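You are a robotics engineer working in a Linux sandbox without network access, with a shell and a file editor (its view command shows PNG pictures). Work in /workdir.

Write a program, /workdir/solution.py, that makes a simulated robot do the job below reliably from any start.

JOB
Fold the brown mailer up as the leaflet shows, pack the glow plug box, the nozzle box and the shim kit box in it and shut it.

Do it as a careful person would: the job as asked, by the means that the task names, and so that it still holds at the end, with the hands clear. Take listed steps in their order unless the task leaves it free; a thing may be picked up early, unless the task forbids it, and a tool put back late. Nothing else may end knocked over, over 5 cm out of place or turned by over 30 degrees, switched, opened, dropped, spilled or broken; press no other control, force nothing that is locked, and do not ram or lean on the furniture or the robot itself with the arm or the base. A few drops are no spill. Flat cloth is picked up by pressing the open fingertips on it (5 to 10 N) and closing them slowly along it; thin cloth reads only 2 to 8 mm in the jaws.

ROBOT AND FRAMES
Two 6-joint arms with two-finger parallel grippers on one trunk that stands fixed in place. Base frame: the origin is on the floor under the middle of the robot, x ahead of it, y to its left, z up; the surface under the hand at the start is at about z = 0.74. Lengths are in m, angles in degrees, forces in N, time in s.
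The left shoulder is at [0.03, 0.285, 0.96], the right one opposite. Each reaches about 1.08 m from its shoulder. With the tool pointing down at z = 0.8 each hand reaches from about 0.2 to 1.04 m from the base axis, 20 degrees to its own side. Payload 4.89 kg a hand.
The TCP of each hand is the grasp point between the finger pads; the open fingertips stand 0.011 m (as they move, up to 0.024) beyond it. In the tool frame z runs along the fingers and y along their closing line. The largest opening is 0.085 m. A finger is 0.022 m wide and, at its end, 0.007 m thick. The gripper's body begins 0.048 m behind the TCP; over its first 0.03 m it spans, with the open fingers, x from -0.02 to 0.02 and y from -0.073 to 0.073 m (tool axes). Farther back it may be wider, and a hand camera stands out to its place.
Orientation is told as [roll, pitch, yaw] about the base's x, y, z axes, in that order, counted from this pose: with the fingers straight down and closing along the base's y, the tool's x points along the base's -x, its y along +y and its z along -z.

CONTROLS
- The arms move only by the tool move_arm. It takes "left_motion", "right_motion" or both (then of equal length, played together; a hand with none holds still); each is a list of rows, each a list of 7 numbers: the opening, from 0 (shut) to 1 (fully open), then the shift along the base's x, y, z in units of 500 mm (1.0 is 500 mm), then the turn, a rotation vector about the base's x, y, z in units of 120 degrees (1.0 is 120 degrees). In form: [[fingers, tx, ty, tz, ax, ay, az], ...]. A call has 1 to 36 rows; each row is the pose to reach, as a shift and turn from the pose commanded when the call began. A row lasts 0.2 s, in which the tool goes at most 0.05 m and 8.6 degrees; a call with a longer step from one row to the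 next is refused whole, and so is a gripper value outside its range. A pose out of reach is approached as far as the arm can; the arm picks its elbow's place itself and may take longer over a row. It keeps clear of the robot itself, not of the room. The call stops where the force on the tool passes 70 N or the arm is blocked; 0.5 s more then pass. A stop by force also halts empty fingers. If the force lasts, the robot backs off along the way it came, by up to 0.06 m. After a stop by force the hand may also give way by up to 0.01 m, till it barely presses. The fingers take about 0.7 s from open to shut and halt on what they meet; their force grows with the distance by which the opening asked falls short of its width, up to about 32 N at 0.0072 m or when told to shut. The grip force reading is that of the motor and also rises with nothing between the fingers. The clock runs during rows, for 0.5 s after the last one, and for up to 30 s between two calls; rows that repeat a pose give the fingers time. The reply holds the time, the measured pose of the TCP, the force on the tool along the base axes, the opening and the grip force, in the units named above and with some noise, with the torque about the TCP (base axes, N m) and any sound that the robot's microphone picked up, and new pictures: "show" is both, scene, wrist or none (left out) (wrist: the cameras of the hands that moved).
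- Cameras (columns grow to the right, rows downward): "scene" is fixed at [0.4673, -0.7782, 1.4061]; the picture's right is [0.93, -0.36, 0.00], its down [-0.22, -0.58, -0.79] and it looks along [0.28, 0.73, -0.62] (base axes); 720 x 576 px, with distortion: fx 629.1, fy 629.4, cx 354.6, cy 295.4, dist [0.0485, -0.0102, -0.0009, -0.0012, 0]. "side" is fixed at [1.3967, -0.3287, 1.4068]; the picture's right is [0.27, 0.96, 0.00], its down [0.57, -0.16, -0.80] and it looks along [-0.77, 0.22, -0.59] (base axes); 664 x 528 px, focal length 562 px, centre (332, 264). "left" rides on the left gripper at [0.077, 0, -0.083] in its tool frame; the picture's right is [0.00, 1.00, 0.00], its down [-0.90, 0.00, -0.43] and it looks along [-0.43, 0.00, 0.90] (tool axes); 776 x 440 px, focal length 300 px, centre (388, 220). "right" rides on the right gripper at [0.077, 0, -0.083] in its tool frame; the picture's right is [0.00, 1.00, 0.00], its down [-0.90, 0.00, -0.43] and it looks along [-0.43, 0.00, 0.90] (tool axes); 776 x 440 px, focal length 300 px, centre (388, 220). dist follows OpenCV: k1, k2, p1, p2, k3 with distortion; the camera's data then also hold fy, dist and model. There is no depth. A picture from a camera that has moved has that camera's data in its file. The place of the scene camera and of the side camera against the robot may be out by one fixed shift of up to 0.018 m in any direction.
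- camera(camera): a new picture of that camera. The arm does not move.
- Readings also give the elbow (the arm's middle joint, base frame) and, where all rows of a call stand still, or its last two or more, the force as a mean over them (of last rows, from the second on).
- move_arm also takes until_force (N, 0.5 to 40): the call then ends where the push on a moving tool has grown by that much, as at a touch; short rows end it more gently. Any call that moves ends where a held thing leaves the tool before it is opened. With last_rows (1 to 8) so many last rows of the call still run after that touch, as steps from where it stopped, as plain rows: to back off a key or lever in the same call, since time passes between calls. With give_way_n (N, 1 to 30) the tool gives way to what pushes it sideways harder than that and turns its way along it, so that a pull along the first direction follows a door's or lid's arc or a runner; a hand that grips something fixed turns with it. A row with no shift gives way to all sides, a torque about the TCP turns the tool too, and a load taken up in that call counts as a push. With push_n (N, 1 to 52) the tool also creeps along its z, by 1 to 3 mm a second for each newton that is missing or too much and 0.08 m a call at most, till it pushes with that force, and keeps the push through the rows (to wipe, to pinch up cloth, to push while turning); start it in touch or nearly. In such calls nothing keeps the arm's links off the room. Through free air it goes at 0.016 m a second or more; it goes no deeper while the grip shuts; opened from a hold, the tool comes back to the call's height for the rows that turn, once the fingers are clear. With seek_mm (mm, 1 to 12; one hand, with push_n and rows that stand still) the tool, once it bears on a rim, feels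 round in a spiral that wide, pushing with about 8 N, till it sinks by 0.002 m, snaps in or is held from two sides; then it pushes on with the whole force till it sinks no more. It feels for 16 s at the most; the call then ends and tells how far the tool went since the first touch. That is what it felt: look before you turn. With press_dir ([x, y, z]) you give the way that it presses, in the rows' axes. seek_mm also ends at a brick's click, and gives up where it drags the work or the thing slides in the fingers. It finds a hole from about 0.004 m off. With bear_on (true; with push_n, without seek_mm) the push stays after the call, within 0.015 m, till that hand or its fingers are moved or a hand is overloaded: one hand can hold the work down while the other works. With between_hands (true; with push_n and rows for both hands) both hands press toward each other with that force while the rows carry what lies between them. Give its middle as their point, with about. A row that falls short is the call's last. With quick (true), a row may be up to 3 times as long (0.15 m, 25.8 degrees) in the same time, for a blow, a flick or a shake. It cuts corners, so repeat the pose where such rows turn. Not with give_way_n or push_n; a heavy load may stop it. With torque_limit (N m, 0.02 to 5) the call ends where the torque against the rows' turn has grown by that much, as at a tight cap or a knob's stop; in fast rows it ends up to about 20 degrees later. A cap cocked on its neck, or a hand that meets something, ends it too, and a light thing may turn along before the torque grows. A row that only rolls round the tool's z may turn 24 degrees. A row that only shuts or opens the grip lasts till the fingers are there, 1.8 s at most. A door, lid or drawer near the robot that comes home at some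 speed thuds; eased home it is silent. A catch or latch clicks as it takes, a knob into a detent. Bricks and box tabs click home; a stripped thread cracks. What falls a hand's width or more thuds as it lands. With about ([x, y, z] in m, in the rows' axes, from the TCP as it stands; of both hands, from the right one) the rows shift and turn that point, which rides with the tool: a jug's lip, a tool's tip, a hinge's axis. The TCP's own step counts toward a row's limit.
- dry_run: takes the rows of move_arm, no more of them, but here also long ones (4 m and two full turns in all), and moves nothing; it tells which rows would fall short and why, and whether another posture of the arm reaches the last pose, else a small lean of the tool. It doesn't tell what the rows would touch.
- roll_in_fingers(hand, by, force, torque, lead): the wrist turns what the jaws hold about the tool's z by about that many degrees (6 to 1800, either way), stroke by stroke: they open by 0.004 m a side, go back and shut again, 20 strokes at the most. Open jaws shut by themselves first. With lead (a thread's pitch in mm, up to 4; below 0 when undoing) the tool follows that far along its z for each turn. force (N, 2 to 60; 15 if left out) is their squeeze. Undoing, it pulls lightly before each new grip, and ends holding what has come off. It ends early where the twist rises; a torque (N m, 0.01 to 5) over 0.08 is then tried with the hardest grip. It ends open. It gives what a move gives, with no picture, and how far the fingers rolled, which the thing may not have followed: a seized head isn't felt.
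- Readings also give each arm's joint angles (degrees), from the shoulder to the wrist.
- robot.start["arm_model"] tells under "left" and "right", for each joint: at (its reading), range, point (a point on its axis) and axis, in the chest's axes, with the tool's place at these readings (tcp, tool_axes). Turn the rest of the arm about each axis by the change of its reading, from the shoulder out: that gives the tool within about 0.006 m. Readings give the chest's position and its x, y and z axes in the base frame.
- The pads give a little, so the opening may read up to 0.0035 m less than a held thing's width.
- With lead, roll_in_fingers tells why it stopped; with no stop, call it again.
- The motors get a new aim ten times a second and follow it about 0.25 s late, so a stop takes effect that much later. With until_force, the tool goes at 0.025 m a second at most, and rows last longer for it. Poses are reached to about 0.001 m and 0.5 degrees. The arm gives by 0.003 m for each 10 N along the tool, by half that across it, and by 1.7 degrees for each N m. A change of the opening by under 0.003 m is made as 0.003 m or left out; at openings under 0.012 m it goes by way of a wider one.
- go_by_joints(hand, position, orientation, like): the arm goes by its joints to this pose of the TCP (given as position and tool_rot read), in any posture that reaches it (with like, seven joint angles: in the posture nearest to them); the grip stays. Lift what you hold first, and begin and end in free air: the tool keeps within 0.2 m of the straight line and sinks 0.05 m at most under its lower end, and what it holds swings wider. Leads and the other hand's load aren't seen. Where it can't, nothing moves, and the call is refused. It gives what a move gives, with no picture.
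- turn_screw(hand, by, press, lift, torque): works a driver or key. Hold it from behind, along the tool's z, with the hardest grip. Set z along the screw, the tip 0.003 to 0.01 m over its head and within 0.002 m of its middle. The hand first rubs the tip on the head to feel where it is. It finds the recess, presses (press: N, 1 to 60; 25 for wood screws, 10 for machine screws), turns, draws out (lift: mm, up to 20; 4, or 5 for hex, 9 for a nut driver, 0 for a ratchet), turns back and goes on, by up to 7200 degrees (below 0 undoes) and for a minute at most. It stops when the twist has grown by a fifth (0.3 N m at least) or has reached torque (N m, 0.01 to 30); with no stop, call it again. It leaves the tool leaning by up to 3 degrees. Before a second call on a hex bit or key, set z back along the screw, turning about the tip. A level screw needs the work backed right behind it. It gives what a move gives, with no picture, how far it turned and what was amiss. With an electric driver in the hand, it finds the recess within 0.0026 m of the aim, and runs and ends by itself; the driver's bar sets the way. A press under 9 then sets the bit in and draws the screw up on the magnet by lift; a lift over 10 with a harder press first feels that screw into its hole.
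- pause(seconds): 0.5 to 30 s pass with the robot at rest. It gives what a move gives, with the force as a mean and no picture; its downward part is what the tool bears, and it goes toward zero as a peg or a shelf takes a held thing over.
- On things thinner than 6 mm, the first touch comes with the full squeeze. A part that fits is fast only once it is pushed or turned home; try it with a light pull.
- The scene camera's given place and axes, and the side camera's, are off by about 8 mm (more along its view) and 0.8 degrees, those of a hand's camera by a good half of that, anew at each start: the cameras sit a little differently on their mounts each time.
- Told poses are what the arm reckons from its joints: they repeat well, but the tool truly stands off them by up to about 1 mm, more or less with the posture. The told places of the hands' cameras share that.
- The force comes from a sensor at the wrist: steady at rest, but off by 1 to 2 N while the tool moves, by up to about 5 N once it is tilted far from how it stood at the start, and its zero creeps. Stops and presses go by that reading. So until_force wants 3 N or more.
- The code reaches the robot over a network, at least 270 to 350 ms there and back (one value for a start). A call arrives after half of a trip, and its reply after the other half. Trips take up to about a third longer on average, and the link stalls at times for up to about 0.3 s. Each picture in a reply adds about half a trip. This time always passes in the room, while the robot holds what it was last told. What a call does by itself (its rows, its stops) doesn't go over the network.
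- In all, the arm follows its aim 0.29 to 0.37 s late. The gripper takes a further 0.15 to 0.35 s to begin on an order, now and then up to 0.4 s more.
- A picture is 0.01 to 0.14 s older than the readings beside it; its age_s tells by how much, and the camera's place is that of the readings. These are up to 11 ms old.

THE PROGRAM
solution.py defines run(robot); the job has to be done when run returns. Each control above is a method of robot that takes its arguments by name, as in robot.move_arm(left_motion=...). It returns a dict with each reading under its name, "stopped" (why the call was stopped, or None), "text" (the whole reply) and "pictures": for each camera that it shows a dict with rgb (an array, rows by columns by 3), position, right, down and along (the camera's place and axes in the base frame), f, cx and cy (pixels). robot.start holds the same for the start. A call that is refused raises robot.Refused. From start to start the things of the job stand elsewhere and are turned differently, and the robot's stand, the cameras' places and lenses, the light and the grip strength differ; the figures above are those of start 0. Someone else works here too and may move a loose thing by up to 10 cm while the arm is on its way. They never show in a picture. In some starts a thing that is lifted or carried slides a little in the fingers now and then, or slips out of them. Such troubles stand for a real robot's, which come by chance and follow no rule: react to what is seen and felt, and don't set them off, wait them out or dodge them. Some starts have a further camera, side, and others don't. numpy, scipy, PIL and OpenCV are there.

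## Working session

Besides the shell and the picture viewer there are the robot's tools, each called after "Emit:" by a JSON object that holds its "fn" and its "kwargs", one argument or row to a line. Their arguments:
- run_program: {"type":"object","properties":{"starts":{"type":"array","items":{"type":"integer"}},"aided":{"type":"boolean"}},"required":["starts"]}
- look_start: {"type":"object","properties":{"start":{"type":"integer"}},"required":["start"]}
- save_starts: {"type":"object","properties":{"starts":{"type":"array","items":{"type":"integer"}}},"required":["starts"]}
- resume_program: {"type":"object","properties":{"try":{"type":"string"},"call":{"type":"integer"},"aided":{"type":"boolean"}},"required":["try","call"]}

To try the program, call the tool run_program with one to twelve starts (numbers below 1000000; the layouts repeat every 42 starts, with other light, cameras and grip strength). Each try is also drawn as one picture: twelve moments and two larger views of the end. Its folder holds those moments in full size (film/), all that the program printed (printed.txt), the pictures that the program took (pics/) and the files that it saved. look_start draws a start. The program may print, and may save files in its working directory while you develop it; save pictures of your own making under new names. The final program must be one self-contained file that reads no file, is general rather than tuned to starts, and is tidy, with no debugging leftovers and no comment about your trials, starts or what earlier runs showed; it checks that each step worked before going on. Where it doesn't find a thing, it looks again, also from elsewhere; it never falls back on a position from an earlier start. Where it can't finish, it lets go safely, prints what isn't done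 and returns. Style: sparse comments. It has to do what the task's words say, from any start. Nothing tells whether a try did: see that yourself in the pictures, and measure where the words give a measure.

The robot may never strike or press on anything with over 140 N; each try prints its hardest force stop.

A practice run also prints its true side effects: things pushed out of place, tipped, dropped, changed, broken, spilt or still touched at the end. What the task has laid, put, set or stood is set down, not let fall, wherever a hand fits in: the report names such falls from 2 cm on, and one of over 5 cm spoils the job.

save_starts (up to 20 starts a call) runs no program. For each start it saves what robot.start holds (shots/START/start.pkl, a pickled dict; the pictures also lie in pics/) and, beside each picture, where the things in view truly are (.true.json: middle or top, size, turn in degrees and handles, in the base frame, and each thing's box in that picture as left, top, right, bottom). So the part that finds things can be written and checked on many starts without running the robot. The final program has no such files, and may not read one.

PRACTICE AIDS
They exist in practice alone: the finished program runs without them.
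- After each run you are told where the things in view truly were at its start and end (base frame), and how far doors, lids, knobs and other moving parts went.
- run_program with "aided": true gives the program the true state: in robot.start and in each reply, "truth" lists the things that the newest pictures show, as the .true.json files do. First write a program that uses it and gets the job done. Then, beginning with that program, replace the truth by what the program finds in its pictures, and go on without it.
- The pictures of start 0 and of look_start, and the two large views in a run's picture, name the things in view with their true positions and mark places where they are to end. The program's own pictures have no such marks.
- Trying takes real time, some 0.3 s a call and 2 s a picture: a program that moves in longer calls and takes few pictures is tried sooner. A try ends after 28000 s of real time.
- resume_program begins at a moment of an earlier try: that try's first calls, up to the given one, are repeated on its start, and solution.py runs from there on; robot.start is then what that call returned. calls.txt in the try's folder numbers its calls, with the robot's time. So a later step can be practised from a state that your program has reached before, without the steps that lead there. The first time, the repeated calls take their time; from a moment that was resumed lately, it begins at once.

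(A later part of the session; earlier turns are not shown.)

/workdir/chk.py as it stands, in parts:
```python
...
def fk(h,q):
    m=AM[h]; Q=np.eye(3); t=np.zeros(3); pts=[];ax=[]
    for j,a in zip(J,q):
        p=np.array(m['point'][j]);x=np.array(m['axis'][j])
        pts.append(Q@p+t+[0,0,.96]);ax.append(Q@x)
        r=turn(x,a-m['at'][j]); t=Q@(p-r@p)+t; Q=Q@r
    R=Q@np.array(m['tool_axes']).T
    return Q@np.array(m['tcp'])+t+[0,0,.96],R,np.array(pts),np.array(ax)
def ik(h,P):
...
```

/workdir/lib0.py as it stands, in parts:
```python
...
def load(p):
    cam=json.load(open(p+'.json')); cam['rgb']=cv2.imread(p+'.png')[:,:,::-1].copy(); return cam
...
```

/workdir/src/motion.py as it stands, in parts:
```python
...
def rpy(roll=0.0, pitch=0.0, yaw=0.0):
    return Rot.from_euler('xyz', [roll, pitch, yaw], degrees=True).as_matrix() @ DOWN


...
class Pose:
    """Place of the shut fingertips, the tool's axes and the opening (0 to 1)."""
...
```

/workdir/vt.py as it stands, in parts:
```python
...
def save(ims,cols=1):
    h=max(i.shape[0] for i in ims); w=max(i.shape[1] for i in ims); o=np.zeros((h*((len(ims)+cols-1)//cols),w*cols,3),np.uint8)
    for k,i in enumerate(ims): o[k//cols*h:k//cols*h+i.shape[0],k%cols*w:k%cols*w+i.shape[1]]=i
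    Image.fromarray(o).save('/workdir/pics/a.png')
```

View /workdir/start0/pics/000_scene.png

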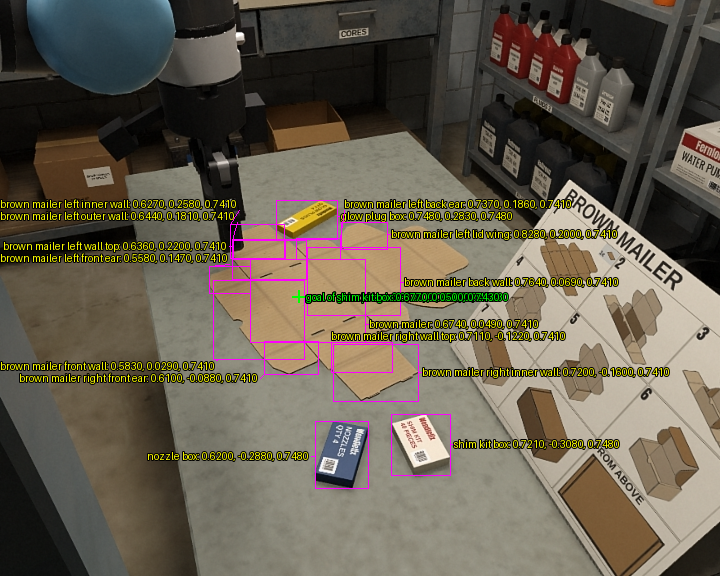

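```bash
cd /workdir && cat v1.py v3.py; cut -c1-210 runs/034_start7/log.txt | grep -v settle | head -120
```

```text
from vt import *
for st in (5,23,7,25,13,34,20,41):
    L=looks('034_start%d'%st); cams={h:Camera() for h in HANDS}
    for l in [l for l in L if l['tag']=='survey'][:2]:
        V=mkviews(l,cams); T=l['truth']; t=time.time()
        p,sc=search_blank(V,np.arange(.42,.9,.015),np.arange(-.25,.32,.015),np.arange(0,360,6)); t1=time.time()-t
        p2,_,sh,al=fit_mailer(V,p,{},reaches=(10,8,5,3,2))
        s='%d blank %.2f %s -> %s %.2f t%.1f'%(st,sc,diff(p,tplace(T)),diff(p2,tplace(T)),al,t1)
        for n in GOODS:
            q,sc=search_box(V,n,np.arange(.45,1.0,.008),np.arange(-.6,.55,.008),np.arange(0,180,15))
            q2,sh=fit_box(V,n,q)
            if n in T:
                d=diff(q2,Place(*T[n]['centre'][:2],T[n]['yaw'])); d[2]=wrap(d[2],180)
            else: d='--'
            s+=' | %s %.2f %s %.2f'%(n[:4],sc,d,sh)
        print(s,'t%.1f'%(time.time()-t))
from vt import *
C={}
for st in (5,23,7,25,34,20,41):
    L=looks('034_start%d'%st); cams={h:Camera() for h in HANDS}
    S=[l for l in L if l['tag']=='survey']; mkviews(S[0],cams); VS=mkviews(S[-1],cams)
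    l=[l for l in L if l['tag']=='calibrate'][0]; V=mkviews(l,cams); T=l['truth']; t=time.time()
    p,_,sh,al=fit_mailer(VS,tplace(T),{},reaches=(10,8,5,3,2))
    p,_,sh,al=fit_mailer(V+VS,p,{},reaches=(10,8,5,3,2,2,2),calibrate=True)
    e,w=DEBUG['error'],DEBUG['weight']; ok=(w>.05)&(abs(e)<2)
    print(st,diff(p,tplace(T)),'%.2f rms %.2f mean %.2f n%d'%(al,e[ok].std(),e[ok].mean(),len(e)),[np.round(c.mount,2).tolist() for c in cams.values()],'t%.1f'%(time.time()-t))
    C[st]=cams
    if st==25:
        print({n:round(float(np.median(e[ok&(DEBUG['face']==i)])),2) for i,n in enumerate(PANELS) if (ok&(DEBUG['face']==i)).sum()>5})
        save([draw(V[2],DEBUG['shape'])])
import pickle; pickle.dump({k:{h:(c.cast,c.mount) for h,c in v.items()} for k,v in C.items()},open('cams.pkl','wb'))
SEE survey t=3 ||  | M [0.562, 0.006, 0.741] -123 t0
SEE over glow plug box t=7 ||  | M [0.562, 0.006, 0.741] -123 t0
glow plug box grip 11 t=13 L[-391.3  -11.     1.6] F[ 0.3 -1.   0.4] w45.6
     || 
down t=20 L[-477.5  -61.8    1.9] F[ 0.1  0.3 -1.3] w45.6
     || 
SEE survey t=41 ||  | M [0.637, 0.146, 0.742] -123 t0
SEE survey t=57 ||  | M [0.627, 0.125, 0.741] -93 t0
SEE survey t=72 ||  | M [0.626, 0.121, 0.742] -91 t0
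SEE calibrate t=100 ||  | M [0.626, 0.121, 0.742] -91 t0
preload t=115 L[-25.3  26.8   4.4] F[-0.1  7.  38.8] w0.0 R[  34.9 -139.9    0.1] F[  2.6 -13.1   7.7] w0.0
pried t=121 L[-25.3  26.9   4.4] F[ 0.2  7.8 38.4] w0.0 R[  35.  -119.1   51.6] F[  2.3 -14.8   9.2] w0.0
crease t=136 R[45.  -7.7 35.2] F[  2.5 -10.2   8.4] w0.0
crease t=138 R[44.6 -4.1 30.4] F[ 2.3 -6.3  6.4] w0.0
creased t=138 L[-25.3  26.8   4.4] F[ 0.1  6.7 38.7] w0.0 R[44.6 -4.1 30.4] F[ 2.3 -6.3  6.4] w0.0
     || 
SEE front t=147 || F=86 Lfe=-26 Rfe=-26 | M [0.623, 0.122, 0.742] -90 t0
crease t=218 L[-35.   10.6  38.9] F[ 2.   6.7 12.9] w0.0
crease t=220 L[-34.9   8.4  36.3] F[ 2.4  5.8 15. ] w0.0
crease t=221 L[-35.1   6.7  33.6] F[ 1.8  7.8 19.5] w0.0
creased t=221 L[-35.1   6.7  33.6] F[ 1.8  7.8 19.5] w0.0 R[172.5  19.8   7.8] F[ 0.5  1.2 29.6] w0.0
     || 
SEE back t=242 || F=79 lid=1 flap=1 Lfe=-26 Lbe=-12 Rfe=-26 Rbe=-12 Rwing=1 | M [0.617, 0.12, 0.741] -90 t0
left back ear bent t=272 L[-59.   38.2  20.9] F[ 1.  -3.1 -0.9] w0.0
     || F=90 B=71 lid=1 Lfe=-26 Lbe=158 Rfe=-26 Rtop=-1 | M [0.617, 0.118, 0.741] -90 t0
left front ear bent t=288 L[-61.9 -31.7  19. ] F[ 1.3 -1.  -0.2] w0.0
     || F=90 B=71 Lfe=160 Lbe=86 Rfe=-26 Rbe=-12 Rtop=-1 | M [0.618, 0.118, 0.742] -90 t0
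SEE left ears t=296 || F=90 B=71 lid=1 Lfe=88 Lbe=86 Rfe=-26 Rbe=-12 Rtop=-1 Rwing=1 | M [0.618, 0.118, 0.742] -90 t0
right back ear bent t=331 R[59.3 38.3 21. ] F[ 2.7 -1.7  3. ] w0.0
     || F=90 B=72 Lfe=88 Lbe=86 Rfe=-26 Rbe=158 Rtop=-1 Rwing=1 | M [0.618, 0.119, 0.742] -91 t0
right front ear bent t=346 R[ 62.  -32.5  20. ] F[2.2 0.1 2.2] w0.0
     || F=90 B=72 Lfe=88 Lbe=86 Rfe=162 Rbe=86 Rtop=-1 | M [0.618, 0.119, 0.742] -90 t0
SEE right ears t=355 || F=90 B=72 Lfe=88 Lbe=86 Rfe=89 Rbe=86 | M [0.618, 0.119, 0.742] -90 t0
SEE upright t=367 || F=90 B=85 lid=1 Lfe=88 Lbe=86 Rfe=89 Rbe=86 | M [0.618, 0.119, 0.742] -90 t0
outer t=386 L[-62.7 -57.4  35. ] F[ 0.3 -0.6 14.8] w2.8 R[ 92.4 -12.9 143. ] F[ 1.7 -0.1  1.5] w0.0
     || 
   EVENT stopped in row 11 (right hand): the held thing left the tool; the commanded pose is now the measured one t=398 R[605.5  24.8 755.8] F[0.2 1.  1.1] w20.0 STOP:row 11 (right hand): the held thing left th
open t=404 L[-62.5 -57.4  34.8] F[-0.2 -0.3 14.4] w2.8 R[ 95.4 -18.6  92.5] F[0.1 0.3 0.5] w29.6
     || F=90 Lfe=88 Lbe=86 Rfe=89 Rbe=86 Rout=56 Rtop=40 Rin=67 Rwing=1 | M [0.618, 0.119, 0.742] -90 t0
seated t=411 L[-62.5 -57.5  34.8] F[-0.2  0.2 14. ] w2.8 R[92.9 -0.4 77.2] F[-1.1  4.7 29.2] w0.0
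     || F=90 lid=1 Lfe=88 Lbe=86 Rfe=89 Rbe=90 Rout=50 Rtop=42 Rin=75 Rwing=1 | M [0.618, 0.119, 0.741] -90 t0
SEE right side t=416 || F=90 B=83 lid=1 Lfe=88 Lbe=86 Rfe=89 Rbe=86 | M [0.618, 0.119, 0.742] -90 t0
outer t=452 L[-92.3 -12.4 143.1] F[ 0.2 -1.1 -0.5] w0.0 R[ 64.2 -56.6  36.9] F[ 2.1  1.3 14.6] w2.8
     || 
   EVENT stopped in row 16 (left hand): the held thing left the tool; the commanded pose is now the measured one t=459 L[605.1 203.2 768.6] F[ 0.2 -1.6  1.6] w30.0 STOP:row 16 (left hand): the held thing left t
   EVENT stopped in row 11 (left hand): the held thing left the tool; the commanded pose is now the measured one t=465 L[605.7 213.6 756.6] F[ 0.  -0.7  1.7] w9.2 STOP:row 11 (left hand): the held thing left th
open t=471 L[-94.9 -18.4  92.7] F[ 0.2 -0.4 -0.2] w30.4 R[ 63.7 -56.8  36.8] F[ 1.9  1.2 14.7] w3.2
     || F=90 Lfe=88 Lbe=87 Lout=52 Ltop=42 Lin=65 Rfe=89 Rbe=86 Rout=44 Rin=65 | M [0.618, 0.118, 0.742] -90 t0
seated t=478 L[-93.6  -0.6  76.6] F[ 1.2  0.5 27.6] w0.0 R[ 63.7 -56.7  36.8] F[ 0.3  0.5 13.9] w3.2
     || F=90 Lfe=88 Lbe=88 Lout=45 Ltop=45 Lin=74 Rfe=89 Rbe=86 Rout=44 Rin=65 | M [0.618, 0.118, 0.741] -90 t0
SEE left side t=486 || lid=1 flap=1 Lfe=88 Lbe=86 Ltop=42 Lin=65 Rfe=89 Rtop=39 Rin=65 Rwing=1 | M [0.619, 0.117, 0.741] -89 t0
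SEE over nozzle box t=496 || F=87 lid=1 flap=1 Lfe=88 Lbe=86 Lout=44 Ltop=42 Lin=65 Rtop=39 Rin=65 | M [0.619, 0.117, 0.741] -89 t0
nozzle box grip 12 t=502 R[415.1   0.8   3.3] F[0.4 1.1 2.2] w47.6
     || 
   MOVED nozzle box [ 627. -298.  740.] [0.624, 0.117, 0.846] -179.0 0
SEE held nozzle box t=509 || F=87 B=82 lid=1 flap=1 Lfe=88 Lbe=86 Lin=65 Rfe=89 Rbe=86 Rin=65 | M [0.619, 0.117, 0.741] -89 t0
down t=513 R[-0.   4.1  6.2] F[ 1.  -0.8  2.2] w47.6
     || 
SEE packed nozzle box t=521 || lid=1 flap=1 Lfe=88 Ltop=42 Lin=65 Rfe=89 Rout=49 Rtop=39 Rin=65 Rwing=1 | M [0.619, 0.117, 0.741] -89 t0
SEE over shim kit box t=530 || F=87 B=82 lid=1 flap=1 Lfe=88 Lbe=86 Lout=44 Ltop=42 Lin=65 | M [0.619, 0.117, 0.741] -89 t0
shim kit box grip 10 t=538 R[435.1 138.    1.8] F[0.  0.6 1. ] w49.6
     || 
   MOVED shim kit box [ 765. -316.  740.] [0.623, 0.117, 0.846] 1.0 0
SEE held shim kit box t=544 || F=87 B=82 lid=1 flap=1 Lfe=88 Lbe=86 Lin=65 Rfe=89 Rbe=86 Rin=65 | M [0.619, 0.117, 0.741] -89 t0
down t=548 R[ 0.2  3.6 21.9] F[0.3 0.4 1.7] w49.6
     || 
SEE packed shim kit box t=556 || lid=1 flap=1 Lfe=88 Ltop=42 Lin=65 Rfe=89 Rout=50 Rtop=39 Rin=65 Rwing=1 | M [0.619, 0.117, 0.741] -89 t0
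SEE over glow plug box t=566 || Lbe=86 Lout=44 Ltop=42 Lin=65 Rfe=89 Rbe=86 Rout=50 Rtop=39 Rin=65 Rwing=1 | M [0.619, 0.117, 0.741] -89 t0
glow plug box grip 12 t=572 L[-321.   156.3    3.1] F[-0.1 -0.3  0.3] w45.6
     || 
   MOVED glow plug box [770. 440. 740.] [0.609, 0.117, 0.845] -89.0 0
SEE held glow plug box t=579 || F=87 B=82 lid=1 flap=1 Lfe=88 Lbe=86 Lin=65 Rfe=89 Rbe=86 Rin=65 | M [0.619, 0.117, 0.741] -89 t0
down t=583 L[-0.8 -9.3 39.2] F[-0.2  0.3  0.3] w45.6
     || 
SEE packed glow plug box t=590 || lid=1 flap=1 Lfe=88 Ltop=42 Lin=65 Rfe=89 Rout=50 Rtop=39 Rin=65 Rwing=1 | M [0.619, 0.117, 0.741] -89 t0
left wing bent t=619 L[-44.4  41.8 125.8] F[ 0.6 -1.4 -0.5] w0.0
     || F=88 lid=-1 Lbe=86 Ltop=42 Lin=65 Lwing=128 Rfe=89 Rbe=86 Rout=50 Rtop=39 Rin=65 | M [0.621, 0.114, 0.741] -91 t0
right wing bent t=656 R[ 44.6  41.8 124.9] F[ 2.2 -0.   1.4] w0.0
     || F=90 lid=1 Lfe=88 Lbe=86 Lout=48 Lin=66 Rfe=89 Rbe=86 Rtop=38 Rin=64 Rwing=10 | M [0.625, 0.129, 0.741] -79 t0
   MOVED nozzle box [623. 117. 740.] [0.629, 0.13, 0.751] -169.0 0
   MOVED shim kit box [623. 117. 740.] [0.631, 0.129, 0.768] 9.0 0
   MOVED glow plug box [610. 117. 740.] [0.62, 0.128, 0.784] -82.0 0
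SEE wings t=670 || lid=1 flap=1 Lfe=88 Lbe=86 Ltop=42 Lin=66 Lwing=72 Rfe=89 Rtop=38 Rin=64 Rwing=10 | M [0.625, 0.129, 0.741] -79 t0
flap bent t=698 L[ -0.8  66.8 180.3] F[-0.2 -0.7 -0.9] w0.0 R[ 92.8 -47.4  77.7] F[ 1.7  3.7 20.8] w0.0
     || F=87 B=78 flap=1 Lwing=68 Rfe=89 Rbe=95 Rout=49 Rtop=43 Rin=74 Rwing=10 | M [0.625, 0.129, 0.741] -79 t0
SEE flap t=705 || F=87 B=79 Lfe=88 Lwing=67 Rfe=89 Rbe=100 Rout=49 Rtop=44 Rin=74 Rwing=10 | M [0.625, 0.129, 0.741] -79 t0
66 t=724 L[ -0.4 -26.8  98.6] F[ -3.3 -11.5  12. ] w74.4 R[ 93.1 -47.8  76.3] F[ 3.5  5.6 20.2] w0.0
     || F=87 lid=66 flap=23 Lfe=88 Lwing=17 Rfe=88 Rbe=104 Rout=48 Rtop=45 Rin=74 Rwing=10 | M [0.625, 0.129, 0.741] -80 t0
79 t=726 L[ -0.2 -38.7  94.6] F[ -5.8 -10.3  25.1] w84.4 R[ 93.3 -48.1  76.4] F[ 2.9  5.5 21.9] w0.0
     || F=87 lid=73 flap=-6 Lfe=88 Lwing=14 Rfe=88 Rbe=104 Rout=48 Rtop=45 Rin=74 Rwing=10 | M [0.626, 0.129, 0.741] -80 t0
pressed t=734 L[  0.9 -36.8  95.7] F[-0.4 -2.7 21. ] w78.0 R[121.8 -60.9 100.3] F[ 1.  -0.1  0.3] w0.0
     || 
   EVENT stopped in row 6 (left hand): the held thing left the tool; the commanded pose is now the measured one t=736 L[587.9 122.  877.6] F[ 1.   0.  -0.4] w52.8 STOP:row 6 (left hand): the held thing left the
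SEE shut t=741 || lid=46 flap=-11 Lfe=88 Ltop=43 Lin=77 Lwing=22 Rfe=88 Rout=47 Rtop=41 Rin=74 Rwing=10 | M [0.629, 0.129, 0.741] -79 t0
```

```bash
cd /workdir && python3 - <<'E'
import json,numpy as np
T=json.load(open('all_truth.json'))
for k in range(42):
    t=T[str(k)]
    print(k,' '.join('%s(%.2f,%.2f,%4.0f)'%(n[0],*t[n]['centre'][:2],t[n]['yaw']) for n in ('brown mailer','glow plug box','nozzle box','shim kit box') if n in t))
print([ (n,v) for n,v in T['0'].items() if 'mailer' not in n or n=='brown mailer'])
E
```

```text
0 b(0.67,0.05, -77) g(0.75,0.28,-152) n(0.62,-0.29,-124) s(0.72,-0.31, -91)
1 b(0.64,0.03,-103) g(0.72,0.35,  -8) n(0.70,-0.38,-156) s(0.72,-0.28,-165)
2 b(0.68,-0.01, -89) g(0.87,0.31,-140) n(0.78,-0.35, -82) s(0.61,-0.31,  80)
3 b(0.59,-0.04, -71) g(0.79,0.39, -66) n(0.70,-0.33,-131) s(0.78,-0.21,  47)
4 b(0.75,0.10,-121) g(0.61,0.38,-130) n(0.53,-0.19, -58) s(0.73,-0.35,-131)
5 b(0.66,0.03, 116) g(0.89,0.24,  35) n(0.67,-0.51,-141) s(0.74,-0.29, -16)
6 b(0.73,0.14,-119) g(0.76,0.42,-146) n(0.66,-0.18,-105) s(0.75,-0.33,-141)
7 b(0.56,0.01,-123) g(0.77,0.34, -21) n(0.63,-0.30, 106) s(0.77,-0.32,   3)
8 b(0.70,0.03, -74) g(0.79,0.30,-158) n(0.73,-0.38, 162) s(0.89,-0.18, -63)
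9 b(0.65,0.13, 178) g(0.69,0.33, 130) n(0.58,-0.37,-171) s(0.74,-0.30, -85)
10 b(0.62,0.00, -83) g(0.82,0.29, -86) n(0.82,-0.20, 106) s(0.74,-0.37, -32)
11 b(0.71,-0.02, -89) g(0.67,0.32,-140) n(0.56,-0.34, 156) s(0.69,-0.35,  60)
12 b(0.65,-0.04, -88) g(0.75,0.34,  23) n(0.59,-0.39,  18) s(0.77,-0.25, -59)
13 b(0.65,-0.09,-113) g(0.94,0.13,-137) n(0.81,-0.34,-156) s(0.65,-0.45,  -1)
14 b(0.66,0.01, -92) g(0.65,0.39,-176) n(0.70,-0.40,-180) s(0.54,-0.32,  25)
15 b(0.67,0.00, -95) g(0.74,0.34,-161) n(0.85,-0.20,  -5) s(0.76,-0.33,-169)
16 b(0.58,0.06, -65) g(0.72,0.31, 152) n(0.49,-0.30, -30) s(0.64,-0.25,  54)
17 b(0.72,-0.03,   4) g(0.60,0.31,-102) n(0.59,-0.36,  64) s(0.74,-0.24,  53)
18 b(0.57,0.03, -66) g(0.83,0.42, 133) n(0.54,-0.24, -44) s(0.56,-0.40, -52)
19 b(0.57,-0.00,-121) g(0.83,0.32,-127) n(0.60,-0.33, 147) s(0.74,-0.33,  47)
20 b(0.78,0.11, 175) g(0.67,0.32,  85) n(0.75,-0.34,  53) s(0.56,-0.23, 107)
21 b(0.59,-0.06,-107) g(0.70,0.27, -49) n(0.65,-0.41, 131) s(0.81,-0.32, 168)
22 b(0.54,-0.02, -79) g(0.85,0.25,  66) n(0.49,-0.29,   7) s(0.70,-0.20,-158)
23 b(0.67,-0.11,  39) g(0.64,0.28,  93) n(0.70,-0.50, -74) s(0.77,-0.33, 144)
24 b(0.72,-0.04, -95) g(0.88,0.25,  90) n(0.61,-0.45,-140) s(0.86,-0.31,  70)
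25 b(0.78,0.03,  96) g(0.80,0.39,  23) n(0.57,-0.30, -82) s(0.81,-0.30, 178)
26 b(0.58,0.00,-122) g(0.69,0.34,  43) n(0.50,-0.41,  73) s(0.69,-0.30,-126)
27 b(0.77,-0.07,  98) g(0.67,0.24,-179) n(0.64,-0.47,  45) s(0.49,-0.33,-147)
28 b(0.65,-0.01, -54) g(0.79,0.33, 120) n(0.62,-0.35,  43) s(0.77,-0.38, 117)
29 b(0.60,0.01, -68) g(0.76,0.36, 158) n(0.55,-0.33,-134) s(0.72,-0.34,-152)
30 b(0.76,0.03, -17) g(0.79,0.44,  42) n(0.66,-0.28, 105) s(0.82,-0.23,   8)
31 b(0.54,-0.02, -82) g(0.80,0.20,-166) n(0.58,-0.37,  69) s(0.70,-0.30, -46)
32 b(0.57,-0.07, -40) g(0.54,0.32,-156) n(0.66,-0.39, 155) s(0.78,-0.34,  52)
33 b(0.61,0.07,-100) g(0.84,0.26,  75) n(0.68,-0.28, -68) s(0.62,-0.40, 158)
34 b(0.53,-0.05, -76) g(0.77,0.24,-126) n(0.54,-0.41, -93) s(0.70,-0.38,  51)
35 b(0.73,0.02, -89) g(0.73,0.38,  59) n(0.64,-0.33, 176) s(0.80,-0.33, 179)
36 b(0.74,0.10, 120) g(0.62,0.39,-138) n(0.59,-0.36,-107) s(0.73,-0.39,-132)
37 b(0.62,0.02, -65) g(0.65,0.40, 124) n(0.67,-0.43, 176) s(0.59,-0.32, 145)
38 b(0.58,-0.00, -65) g(0.82,0.23,-173) n(0.51,-0.31, -53) s(0.72,-0.32,  89)
39 b(0.62,-0.11,-105) g(0.92,0.27, 145) n(0.59,-0.42, -26) s(0.72,-0.42, 119)
40 b(0.75,0.02, 164) g(0.74,0.33,-178) n(0.58,-0.29, 177) s(0.81,-0.30,  27)
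41 b(0.67,-0.04, -12) g(0.58,0.32, 153) n(0.65,-0.53,  67) s(0.58,-0.34,-114)
[('brown mailer', {'name': 'brown mailer', 'centre': [0.674, 0.049, 0.741], 'size': [0.196, 0.113, 0.003], 'yaw': -77.0, 'tilt': 0, 'foot_top_z': [0.74, 0.743], 'box': [220, 141, 385, 248]}), ('glow plug box', {'name': 'glow plug box', 'centre': [0.748, 0.283, 0.748], 'size': [0.125, 0.046, 0.016], 'yaw': -152.0, 'tilt': 0, 'foot_top_z': [0.74, 0.756], 'box': [439, 205, 500, 288]}), ('nozzle box', {'name': 'nozzle box', 'centre': [0.62, -0.288, 0.748], 'size': [0.085, 0.048, 0.017], 'yaw': -124.0, 'tilt': 0, 'foot_top_z': [0.74, 0.757], 'box': [0, 127, 81, 196]}), ('shim kit box', {'name': 'shim kit box', 'centre': [0.721, -0.308, 0.748], 'size': [0.075, 0.05, 0.016], 'yaw': -91.0, 'tilt': 0, 'foot_top_z': [0.74, 0.756], 'box': [17, 213, 96, 250]})]
```

```bash
cd /workdir && for s in 5 23 41 34 13 25 20; do echo "== $s"; grep -E "TROUBLE|grip [0-9]|MOVED|SEE over|EVENT.*(force|block)" runs/034_start$s/log.txt | cut -c1-150 | head -16; done; cat chk.py | head -60
```

```text
== 5
SEE over glow plug box t=7 ||  | M [0.655, 0.027, 0.741] 116 t0
glow plug box grip 11 t=13 L[  85.3 -303.4    1.6] F[ 0.2 -0.7  0.3] w45.6
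SEE over nozzle box t=505 || F=90 B=89 lid=1 flap=1 Lfe=90 Lbe=90 Lout=90 Ltop=94 Lin=86 | M [0.613, 0.12, 0.741] -91 t0
nozzle box grip 10 t=511 R[623.4  70.3   1.2] F[-0.4 -1.   0.8] w47.6
   MOVED nozzle box [ 672. -505.  740.] [0.615, 0.121, 0.846] 179.0 0
SEE over shim kit box t=539 || F=90 B=89 lid=1 flap=1 Lfe=90 Lbe=90 Lout=90 Ltop=94 Lin=86 | M [0.613, 0.12, 0.741] -91 t0
shim kit box grip 9 t=545 R[408.4 131.3   1.6] F[ 0.1 -0.3  0.2] w49.5
   MOVED shim kit box [ 737. -291.  740.] [0.617, 0.121, 0.845] -1.0 0
SEE over glow plug box t=572 || F=90 lid=1 flap=1 Lbe=90 Rfe=90 Rbe=90 Rout=90 Rtop=94 Rin=86 | M [0.613, 0.12, 0.741] -91 t0
glow plug box grip 11 t=579 L[-320.9  153.     2.7] F[0.2 0.4 0.5] w45.6
TROUBLE stopped in row 5 (left hand): the held thing left the tool; the commanded pose is now the measured one
== 23
SEE over glow plug box t=8 ||  | M [0.67, -0.114, 0.741] 39 t0
glow plug box grip 14 t=14 L[223.3 320.8   2.1] F[0.1 0.3 0.5] w45.6
SEE over nozzle box t=500 || F=87 B=82 lid=1 flap=1 Lfe=88 Lbe=86 Lout=49 Ltop=41 Lin=62 | M [0.624, 0.109, 0.741] -89 t0
nozzle box grip 13 t=507 R[610.3  62.8   1.3] F[0.3 0.5 0.2] w47.6
   MOVED nozzle box [ 697. -500.  740.] [0.628, 0.109, 0.847] 1.0 0
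SEE over shim kit box t=536 || F=87 B=82 lid=1 flap=1 Lfe=88 Lbe=86 Lout=49 Ltop=41 Lin=62 | M [0.624, 0.109, 0.741] -89 t0
shim kit box grip 11 t=542 R[436.1 139.7   2.4] F[0.3 1.2 1.3] w49.6
   MOVED shim kit box [ 771. -325.  740.] [0.628, 0.109, 0.845] -179.0 0
SEE over glow plug box t=569 || Lbe=86 Lout=49 Ltop=41 Lin=62 Rfe=89 Rbe=87 Rout=49 Rtop=38 Rin=66 Rwing=1 | M [0.624, 0.109, 0.741] -89 t0
glow plug box grip 13 t=577 L[-329.4  130.3    2.3] F[-0.1  0.  -0.3] w45.6
   MOVED glow plug box [749. 440. 740.] [0.614, 0.109, 0.846] 91.0 0
== 41
SEE over glow plug box t=7 ||  | M [0.667, -0.039, 0.741] -12 t0
glow plug box grip 2 t=17 L[-152.9  334.9    4.1] F[0.1 2.2 5.9] w46.4
   MOVED glow plug box [750. 440. 740.] [0.567, 0.349, 0.748] 155.0 0
SEE over glow plug box t=47 ||  | M [0.672, 0.059, 0.742] -11 t0
glow plug box grip 8 t=53 L[-159.9  263.9    2.7] F[-0.2 -0.   0.7] w45.6
SEE over nozzle box t=513 || F=87 B=80 flap=1 Lfe=77 Lbe=88 Ltop=1 Lin=1 Rfe=88 | M [0.611, 0.103, 0.741] -89 t0
nozzle box grip 8 t=521 R[631.   23.4   2.2] F[ 0.1 -0.3 -0.2] w47.6
   MOVED nozzle box [ 651. -527.  740.] [0.616, 0.103, 0.846] 2.0 0
SEE over shim kit box t=550 || F=87 B=80 flap=1 Lfe=77 Lbe=88 Ltop=1 Lin=1 Rtop=43 | M [0.611, 0.103, 0.741] -89 t0
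shim kit box grip 8 t=556 R[445.6 -37.    1.8] F[-0.2  0.6 -0.5] w49.6
   MOVED shim kit box [ 581. -343.  740.] [0.615, 0.103, 0.846] -179.0 0
SEE over glow plug box t=583 || Lbe=88 Ltop=1 Lin=1 Rfe=88 Rbe=87 Rout=46 Rtop=43 Rin=66 Rwing=1 | M [0.611, 0.103, 0.741] -89 t0
glow plug box grip 9 t=590 L[-333.2  145.8    1.8] F[-0.4  1.1  0.2] w45.6
   MOVED glow plug box [750. 439. 740.] [0.6, 0.102, 0.847] 91.0 0
== 34
SEE over glow plug box t=7 ||  | M [0.528, -0.053, 0.741] -76 t0
glow plug box grip 16 t=13 L[-225.6  303.1    1.9] F[ 0.  -0.3  0.7] w45.6
   EVENT stopped in row 14 (right hand): the arm was blocked; the commanded pose is now the measured one t=468 R[ 542.6 -401.7  849.5] F[ 0.   0.  -0.
TROUBLE stopped in row 14 (right hand): the arm was blocked; the commanded pose is now the measured one
== 13
TROUBLE the left hand fell short of its aim
== 25
SEE over glow plug box t=7 ||  | M [0.776, 0.025, 0.741] 96 t0
glow plug box grip 0 t=13 L[358.3 -56.7   1.8] F[ 0.1 -0.1  0.4] w42.1
   MOVED glow plug box [780. 440. 740.] [0.796, 0.475, 0.748] 20.0 0
SEE over nozzle box t=523 || F=89 B=89 lid=1 flap=1 Lfe=90 Lbe=90 Lout=90 Ltop=94 Lin=85 Lwing=1 Rwing=1 | M [0.615, 0.12, 0.741] -91 t0
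nozzle box grip 10 t=529 R[424.8 -37.4   1.2] F[0.4 0.2 0.8] w47.5
   MOVED nozzle box [ 570. -304.  740.] [0.619, 0.119, 0.847] -1.0 0
SEE over shim kit box t=558 || F=89 B=89 lid=1 flap=1 Lfe=90 Lbe=90 Lout=90 Ltop=94 Lin=85 Lwing=1 | M [0.615, 0.12, 0.741] -91 t0
shim kit box grip 8 t=563 R[412.5 197.9   0.7] F[ 0.6 -0.2  0.4] w49.7
   MOVED shim kit box [ 806. -296.  740.] [0.62, 0.119, 0.846] 179.0 0
SEE over glow plug box t=591 || F=89 B=89 lid=1 flap=1 Lwing=1 Rfe=90 Rbe=90 Rout=90 Rtop=93 Rin=87 Rwing=1 | M [0.615, 0.12, 0.741] -91 t0
glow plug box grip 11 t=598 L[-358.4  174.7    2.6] F[ 0.3 -1.1  3. ] w45.7
   MOVED glow plug box [796. 475. 740.] [0.604, 0.12, 0.846] -91.0 0
== 20
SEE over shim kit box t=7 ||  | M [0.783, 0.11, 0.741] 175 t0
shim kit box grip 11 t=13 R[194.9 363.    2.3] F[-0.1 -0.1  1.2] w49.5
SEE over glow plug box t=28 ||  | M [0.783, 0.11, 0.741] 175 t0
glow plug box grip 12 t=34 L[ 130.6 -193.5    1.8] F[-0.3 -0.1  0.6] w45.5
SEE over nozzle box t=515 || F=90 B=89 lid=1 flap=1 Lfe=90 Lbe=90 Lout=90 Ltop=94 Lin=85 | M [0.616, 0.124, 0.741] -92 t0
nozzle box grip 12 t=522 R[461.7 147.    1.4] F[-0.5 -0.   1. ] w47.5
   MOVED nozzle box [ 747. -343.  740.] [0.62, 0.124, 0.846] -2.0 0
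SEE over shim kit box t=550 || F=90 B=89 lid=1 flap=1 Lfe=90 Lbe=90 Lout=90 Ltop=94 Lin=85 | M [0.616, 0.124, 0.741] -92 t0
shim kit box grip 12 t=556 R[405.3 -30.9   1.6] F[-0.   0.2  1.4] w49.3
   MOVED shim kit box [ 571. -280.  740.] [0.62, 0.124, 0.846] 178.0 0
SEE over glow plug box t=583 || F=90 lid=1 flap=1 Lbe=90 Rfe=90 Rbe=90 Rout=90 Rtop=90 Rin=90 | M [0.616, 0.124, 0.741] -92 t0
glow plug box grip 12 t=590 L[-321.5  143.8    1.3] F[0.4 0.3 0.9] w45.5
   MOVED glow plug box [770. 440. 740.] [0.606, 0.124, 0.846] -92.0 0
"""offline clearance / IK check"""
import pickle, numpy as np
exec(open('/workdir/src/motion.py').read()); exec(open('/workdir/src/model.py').read())
from scipy.spatial import cKDTree
np.set_printoptions(precision=1, suppress=True, linewidth=200)
AM = pickle.load(open('/workdir/shots/0/start.pkl','rb'))['arm_model']
J=[0,1,3,4,5,6]
def fk(h,q):
    m=AM[h]; Q=np.eye(3); t=np.zeros(3); pts=[];ax=[]
    for j,a in zip(J,q):
        p=np.array(m['point'][j]);x=np.array(m['axis'][j])
        pts.append(Q@p+t+[0,0,.96]);ax.append(Q@x)
        r=turn(x,a-m['at'][j]); t=Q@(p-r@p)+t; Q=Q@r
    R=Q@np.array(m['tool_axes']).T
    return Q@np.array(m['tcp'])+t+[0,0,.96],R,np.array(pts),np.array(ax)
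def ik(h,P):
    m=AM[h]; q=np.array([m['at'][j] for j in J]); p,R,_,_=fk(h,q); P0=Pose(p+TIP*R[:,2],R)
    for s in list(np.linspace(0,1,15)[1:])+[1]*12:
        T=P0.toward(P,s)
        for _ in range(2):
            p,R,pts,ax=fk(h,q)
            e=np.r_[T.tcp-p,Rot.from_matrix(T.R@R.T).as_rotvec()*0.3]
            Jm=np.vstack([np.cross(ax,p-pts).T,ax.T*0.3])
            q=q+np.degrees(np.linalg.solve(Jm.T@Jm+1e-4*np.eye(6),Jm.T@e))
    return q,np.linalg.norm(e)*1000
def box(x,y,h,st=4):
    g=[np.linspace(a,b,max(2,int(abs(b-a)/st)+1)) for a,b in (x,y,h)]
    return np.stack(np.meshgrid(*g),-1).reshape(-1,3)
def seg(a,b,r,xw):
    o=[]
    for s in np.linspace(0,1,14):
        c=np.array(a)+s*(np.array(b)-a)
        for t in np.arange(0,360,45): 
            for x in (-xw,0,xw): o.append([x,c[0]+r*np.cos(np.radians(t)),c[1]+r*np.sin(np.radians(t))])
    return np.array(o)
def gripper(g):
    w=85*g; s=np.interp(w,[26,51,68,85],[0,3.2,6.3,11.5]); k=w/2
    F={'pad':box((-11,11),(k,k+6),(s,s+38),3),'backing':box((-7.5,7.5),(k+7,k+13),(s+7,s+42),3),
       'link':np.vstack([seg((k+8,s+45),(k+24,s+52),6.5,14),seg((k+24,s+52),(56+.13*w,90+.3*w),6.5,14),seg((k+8,s+45),(13,105),6,19),seg((56+.13*w,90+.3*w),(32,110),6,8)])}
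    F={n:np.vstack([p,p*[1,-1,1]]) for n,p in F.items()}
    F['base']=np.vstack([box((-14,14),(-25,25),(75,100)),box((-14,14),(-43,43),(100,130))])
    F['cyl']=np.array([[39*np.cos(t),39*np.sin(t),h] for t in np.radians(np.arange(0,360,12)) for h in np.arange(128,312,6)])
    F['conn']=box((-58,-32),(-20,20),(112,152)); F['cam']=np.vstack([box((65,103),(-16,16),(112,146)),box((38,70),(-6,6),(135,155))])
    return {n:p*[1,1,-1] for n,p in F.items()}
def caps(a,b,r):
    n=int(np.linalg.norm(b-a)/0.012)+2; d=np.random.RandomState(0).randn(60,3); d/=np.linalg.norm(d,axis=1)[:,None]
    return (np.linspace(a,b,n)[:,None]+r*d).reshape(-1,3)
def body(h,P,M):
    q,e=ik(h,P); _,_,pts,ax=fk(h,q)
    B={n:M.local(P.tip+p@P.R.T/1000) for n,p in gripper(P.grip).items()}
    w3=P.tip-0.266*P.R[:,2]
    B['w2']=M.local(caps(w3,pts[4]+unit(pts[4]-w3)*0.015,0.042)); B['w1']=M.local(caps(pts[4],pts[3],0.042)); B['fore']=M.local(caps(pts[3],pts[2],0.045)); B['_p']=pts
    return B,q,e
def pdist(name,ang,X):
    Q,t=panel_frame(name,ang); L=(X-t)@Q; poly=np.array(PANELS[name][3],float); a=poly; b=np.roll(poly,-1,0); d=b-a
    r=L[:,None,:2]-a; s=np.clip((r*d).sum(-1)/(d*d).sum(-1),0,1); D=np.linalg.norm(r-s[...,None]*d,axis=-1).min(1)
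    y=L[:,1:2]; c=((a[:,1]>y)!=(b[:,1]>y))&(L[:,0:1]<d[:,0]*(y-a[:,1])/(d[:,1]+1e-12)+a[:,0]); D[c.sum(1)%2==1]=0
    return (np.hypot(D,np.abs(L[:,2]-CARD/2))-CARD/2).min()
M0=Place(0.62,0.08,-90)
def check(tag,ang,left=None,right=None,lim=9,M=None):
```

```bash
cd /workdir && python3 - <<'E'
from chk import *
np.set_printoptions(precision=3)
for x,y,z in [(0.543,-0.402,.85),(.672,-.505,.85),(.672,-.505,.742),(.651,-.527,.85),(.651,-.527,.742),(.581,-.343,.85),(.57,-.304,.85),(.5,-.3,.85),(.5,-.41,.85),(.59,-.42,.85),(.61,-.45,.85),(.64,-.47,.85),(.56,-.40,.85),(.59,-.39,.85)]:
    P=Pose((x,y,z),rpy()); q,e=ik('right',P); _,_,pts,ax=fk('right',q)
    print((x,y,z),'q',q.round(0),'elbow',pts[2],'w1',pts[3],'w2',pts[4], 'sh',pts[1])
E
ls runs/034_start34 runs/034_start34/film; grep -n -i "door" runs/034_start*/*.txt | head
```

```text
(0.543, -0.402, 0.85) q [-14.  10. 122. 132.  90. -14.] elbow [ 0.133 -0.431  1.379] w1 [ 0.415 -0.501  1.116] w2 [ 0.446 -0.378  1.116] sh [ 0.093 -0.286  0.96 ]
(0.672, -0.505, 0.85) q [-20.  26. 100. 125.  90. -20.] elbow [ 0.235 -0.478  1.343] w1 [ 0.534 -0.589  1.116] w2 [ 0.578 -0.47   1.116] sh [ 0.108 -0.291  0.96 ]
(0.672, -0.505, 0.742) q [-20.  36. 104. 139.  90. -20.] elbow [ 0.295 -0.5    1.305] w1 [ 0.534 -0.589  1.008] w2 [ 0.578 -0.47   1.008] sh [ 0.108 -0.291  0.96 ]
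(0.651, -0.527, 0.85) q [-23.  24. 103. 127.  90. -23.] elbow [ 0.219 -0.481  1.349] w1 [ 0.509 -0.604  1.116] w2 [ 0.559 -0.488  1.116] sh [ 0.114 -0.293  0.96 ]
(0.651, -0.527, 0.742) q [-23.  34. 107. 141.  90. -23.] elbow [ 0.282 -0.507  1.312] w1 [ 0.509 -0.604  1.008] w2 [ 0.559 -0.488  1.008] sh [ 0.114 -0.293  0.96 ]
(0.581, -0.343, 0.85) q [ -6.  15. 115. 130.  90.  -6.] elbow [ 0.171 -0.425  1.37 ] w1 [ 0.468 -0.458  1.116] w2 [ 0.482 -0.332  1.116] sh [ 0.075 -0.283  0.96 ]
(0.57, -0.304, 0.85) q [ -2.  15. 116. 131.  90.  -2.] elbow [ 0.168 -0.417  1.371] w1 [ 0.466 -0.427  1.116] w2 [ 0.47  -0.3    1.116] sh [ 0.065 -0.282  0.96 ]
(0.5, -0.3, 0.85) q [ -2.   7. 126. 133.  90.  -2.] elbow [ 0.108 -0.415  1.382] w1 [ 0.396 -0.424  1.116] w2 [ 0.4   -0.297  1.116] sh [ 0.064 -0.282  0.96 ]
(0.5, -0.41, 0.85) q [-16.   4. 129. 133.  90. -16.] elbow [ 0.094 -0.423  1.384] w1 [ 0.368 -0.504  1.116] w2 [ 0.404 -0.382  1.116] sh [ 0.099 -0.288  0.96 ]
(0.59, -0.42, 0.85) q [-15.  16. 115. 130.  90. -15.] elbow [ 0.172 -0.442  1.37 ] w1 [ 0.461 -0.518  1.116] w2 [ 0.493 -0.395  1.116] sh [ 0.095 -0.286  0.96 ]
(0.61, -0.45, 0.85) q [-17.  18. 111. 129.  90. -17.] elbow [ 0.187 -0.452  1.364] w1 [ 0.477 -0.542  1.116] w2 [ 0.514 -0.42   1.116] sh [ 0.101 -0.288  0.96 ]
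(0.64, -0.47, 0.85) q [-18.  22. 106. 128.  90. -18.] elbow [ 0.21  -0.462  1.355] w1 [ 0.505 -0.559  1.116] w2 [ 0.545 -0.439  1.116] sh [ 0.103 -0.289  0.96 ]
(0.56, -0.4, 0.85) q [-13.  12. 119. 131.  90. -13.] elbow [ 0.148 -0.433  1.376] w1 [ 0.434 -0.501  1.116] w2 [ 0.463 -0.377  1.116] sh [ 0.092 -0.286  0.96 ]
(0.59, -0.39, 0.85) q [-11.  16. 115. 130.  90. -11.] elbow [ 0.174 -0.436  1.369] w1 [ 0.467 -0.495  1.116] w2 [ 0.492 -0.37   1.116] sh [ 0.087 -0.285  0.96 ]
runs/034_start34:
calls.txt
film
film.png
log.txt
looks.jsonl
pics
printed.txt
solution.py

runs/034_start34/film:
00_0s.png
01_24s.png
02_50s.png
03_77s.png
04_107s.png
05_141s.png
06_192s.png
07_245s.png
08_275s.png
09_339s.png
10_406s.png
11_469s.png
```

```bash
cd /workdir && python3 - <<'E'
from PIL import Image
import glob
fs=['runs/034_start34/film/11_469s.png']+sorted(glob.glob('runs/034_start41/film/*'))[8:9]
ims=[Image.open(f).convert('RGB') for f in fs]
print([i.size for i in ims])
w=sum(i.size[0] for i in ims); o=Image.new('RGB',(w,max(i.size[1] for i in ims)))
x=0
for i in ims: o.paste(i,(x,0)); x+=i.size[0]
o.save('pics/a.png')
E
grep -n "" runs/034_start34/calls.txt | tail -3; grep -E "EVENT.*blocked" runs/034_start34/log.txt
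```

```text
[(640, 400), (640, 400)]
169:169 461.7 s move_arm
170:170 464.7 s move_arm
171:171 468.2 s move_arm
   EVENT stopped in row 14 (right hand): the arm was blocked; the commanded pose is now the measured one t=468 R[ 542.6 -401.7  849.5] F[ 0.   0.  -0.4] w72.0 STOP:row 14 (right hand): the arm was blocked; the commanded pos the right forearm leant on something, up to 48 N / stops so far: 1 || F=90 B=89 lid=1 flap=1 Lbe=90 Lout=90 Ltop=92 Lin=88 Rfe=90 Rtop=92 | M [0.616, 0.11, 0.741] -89 t0
```

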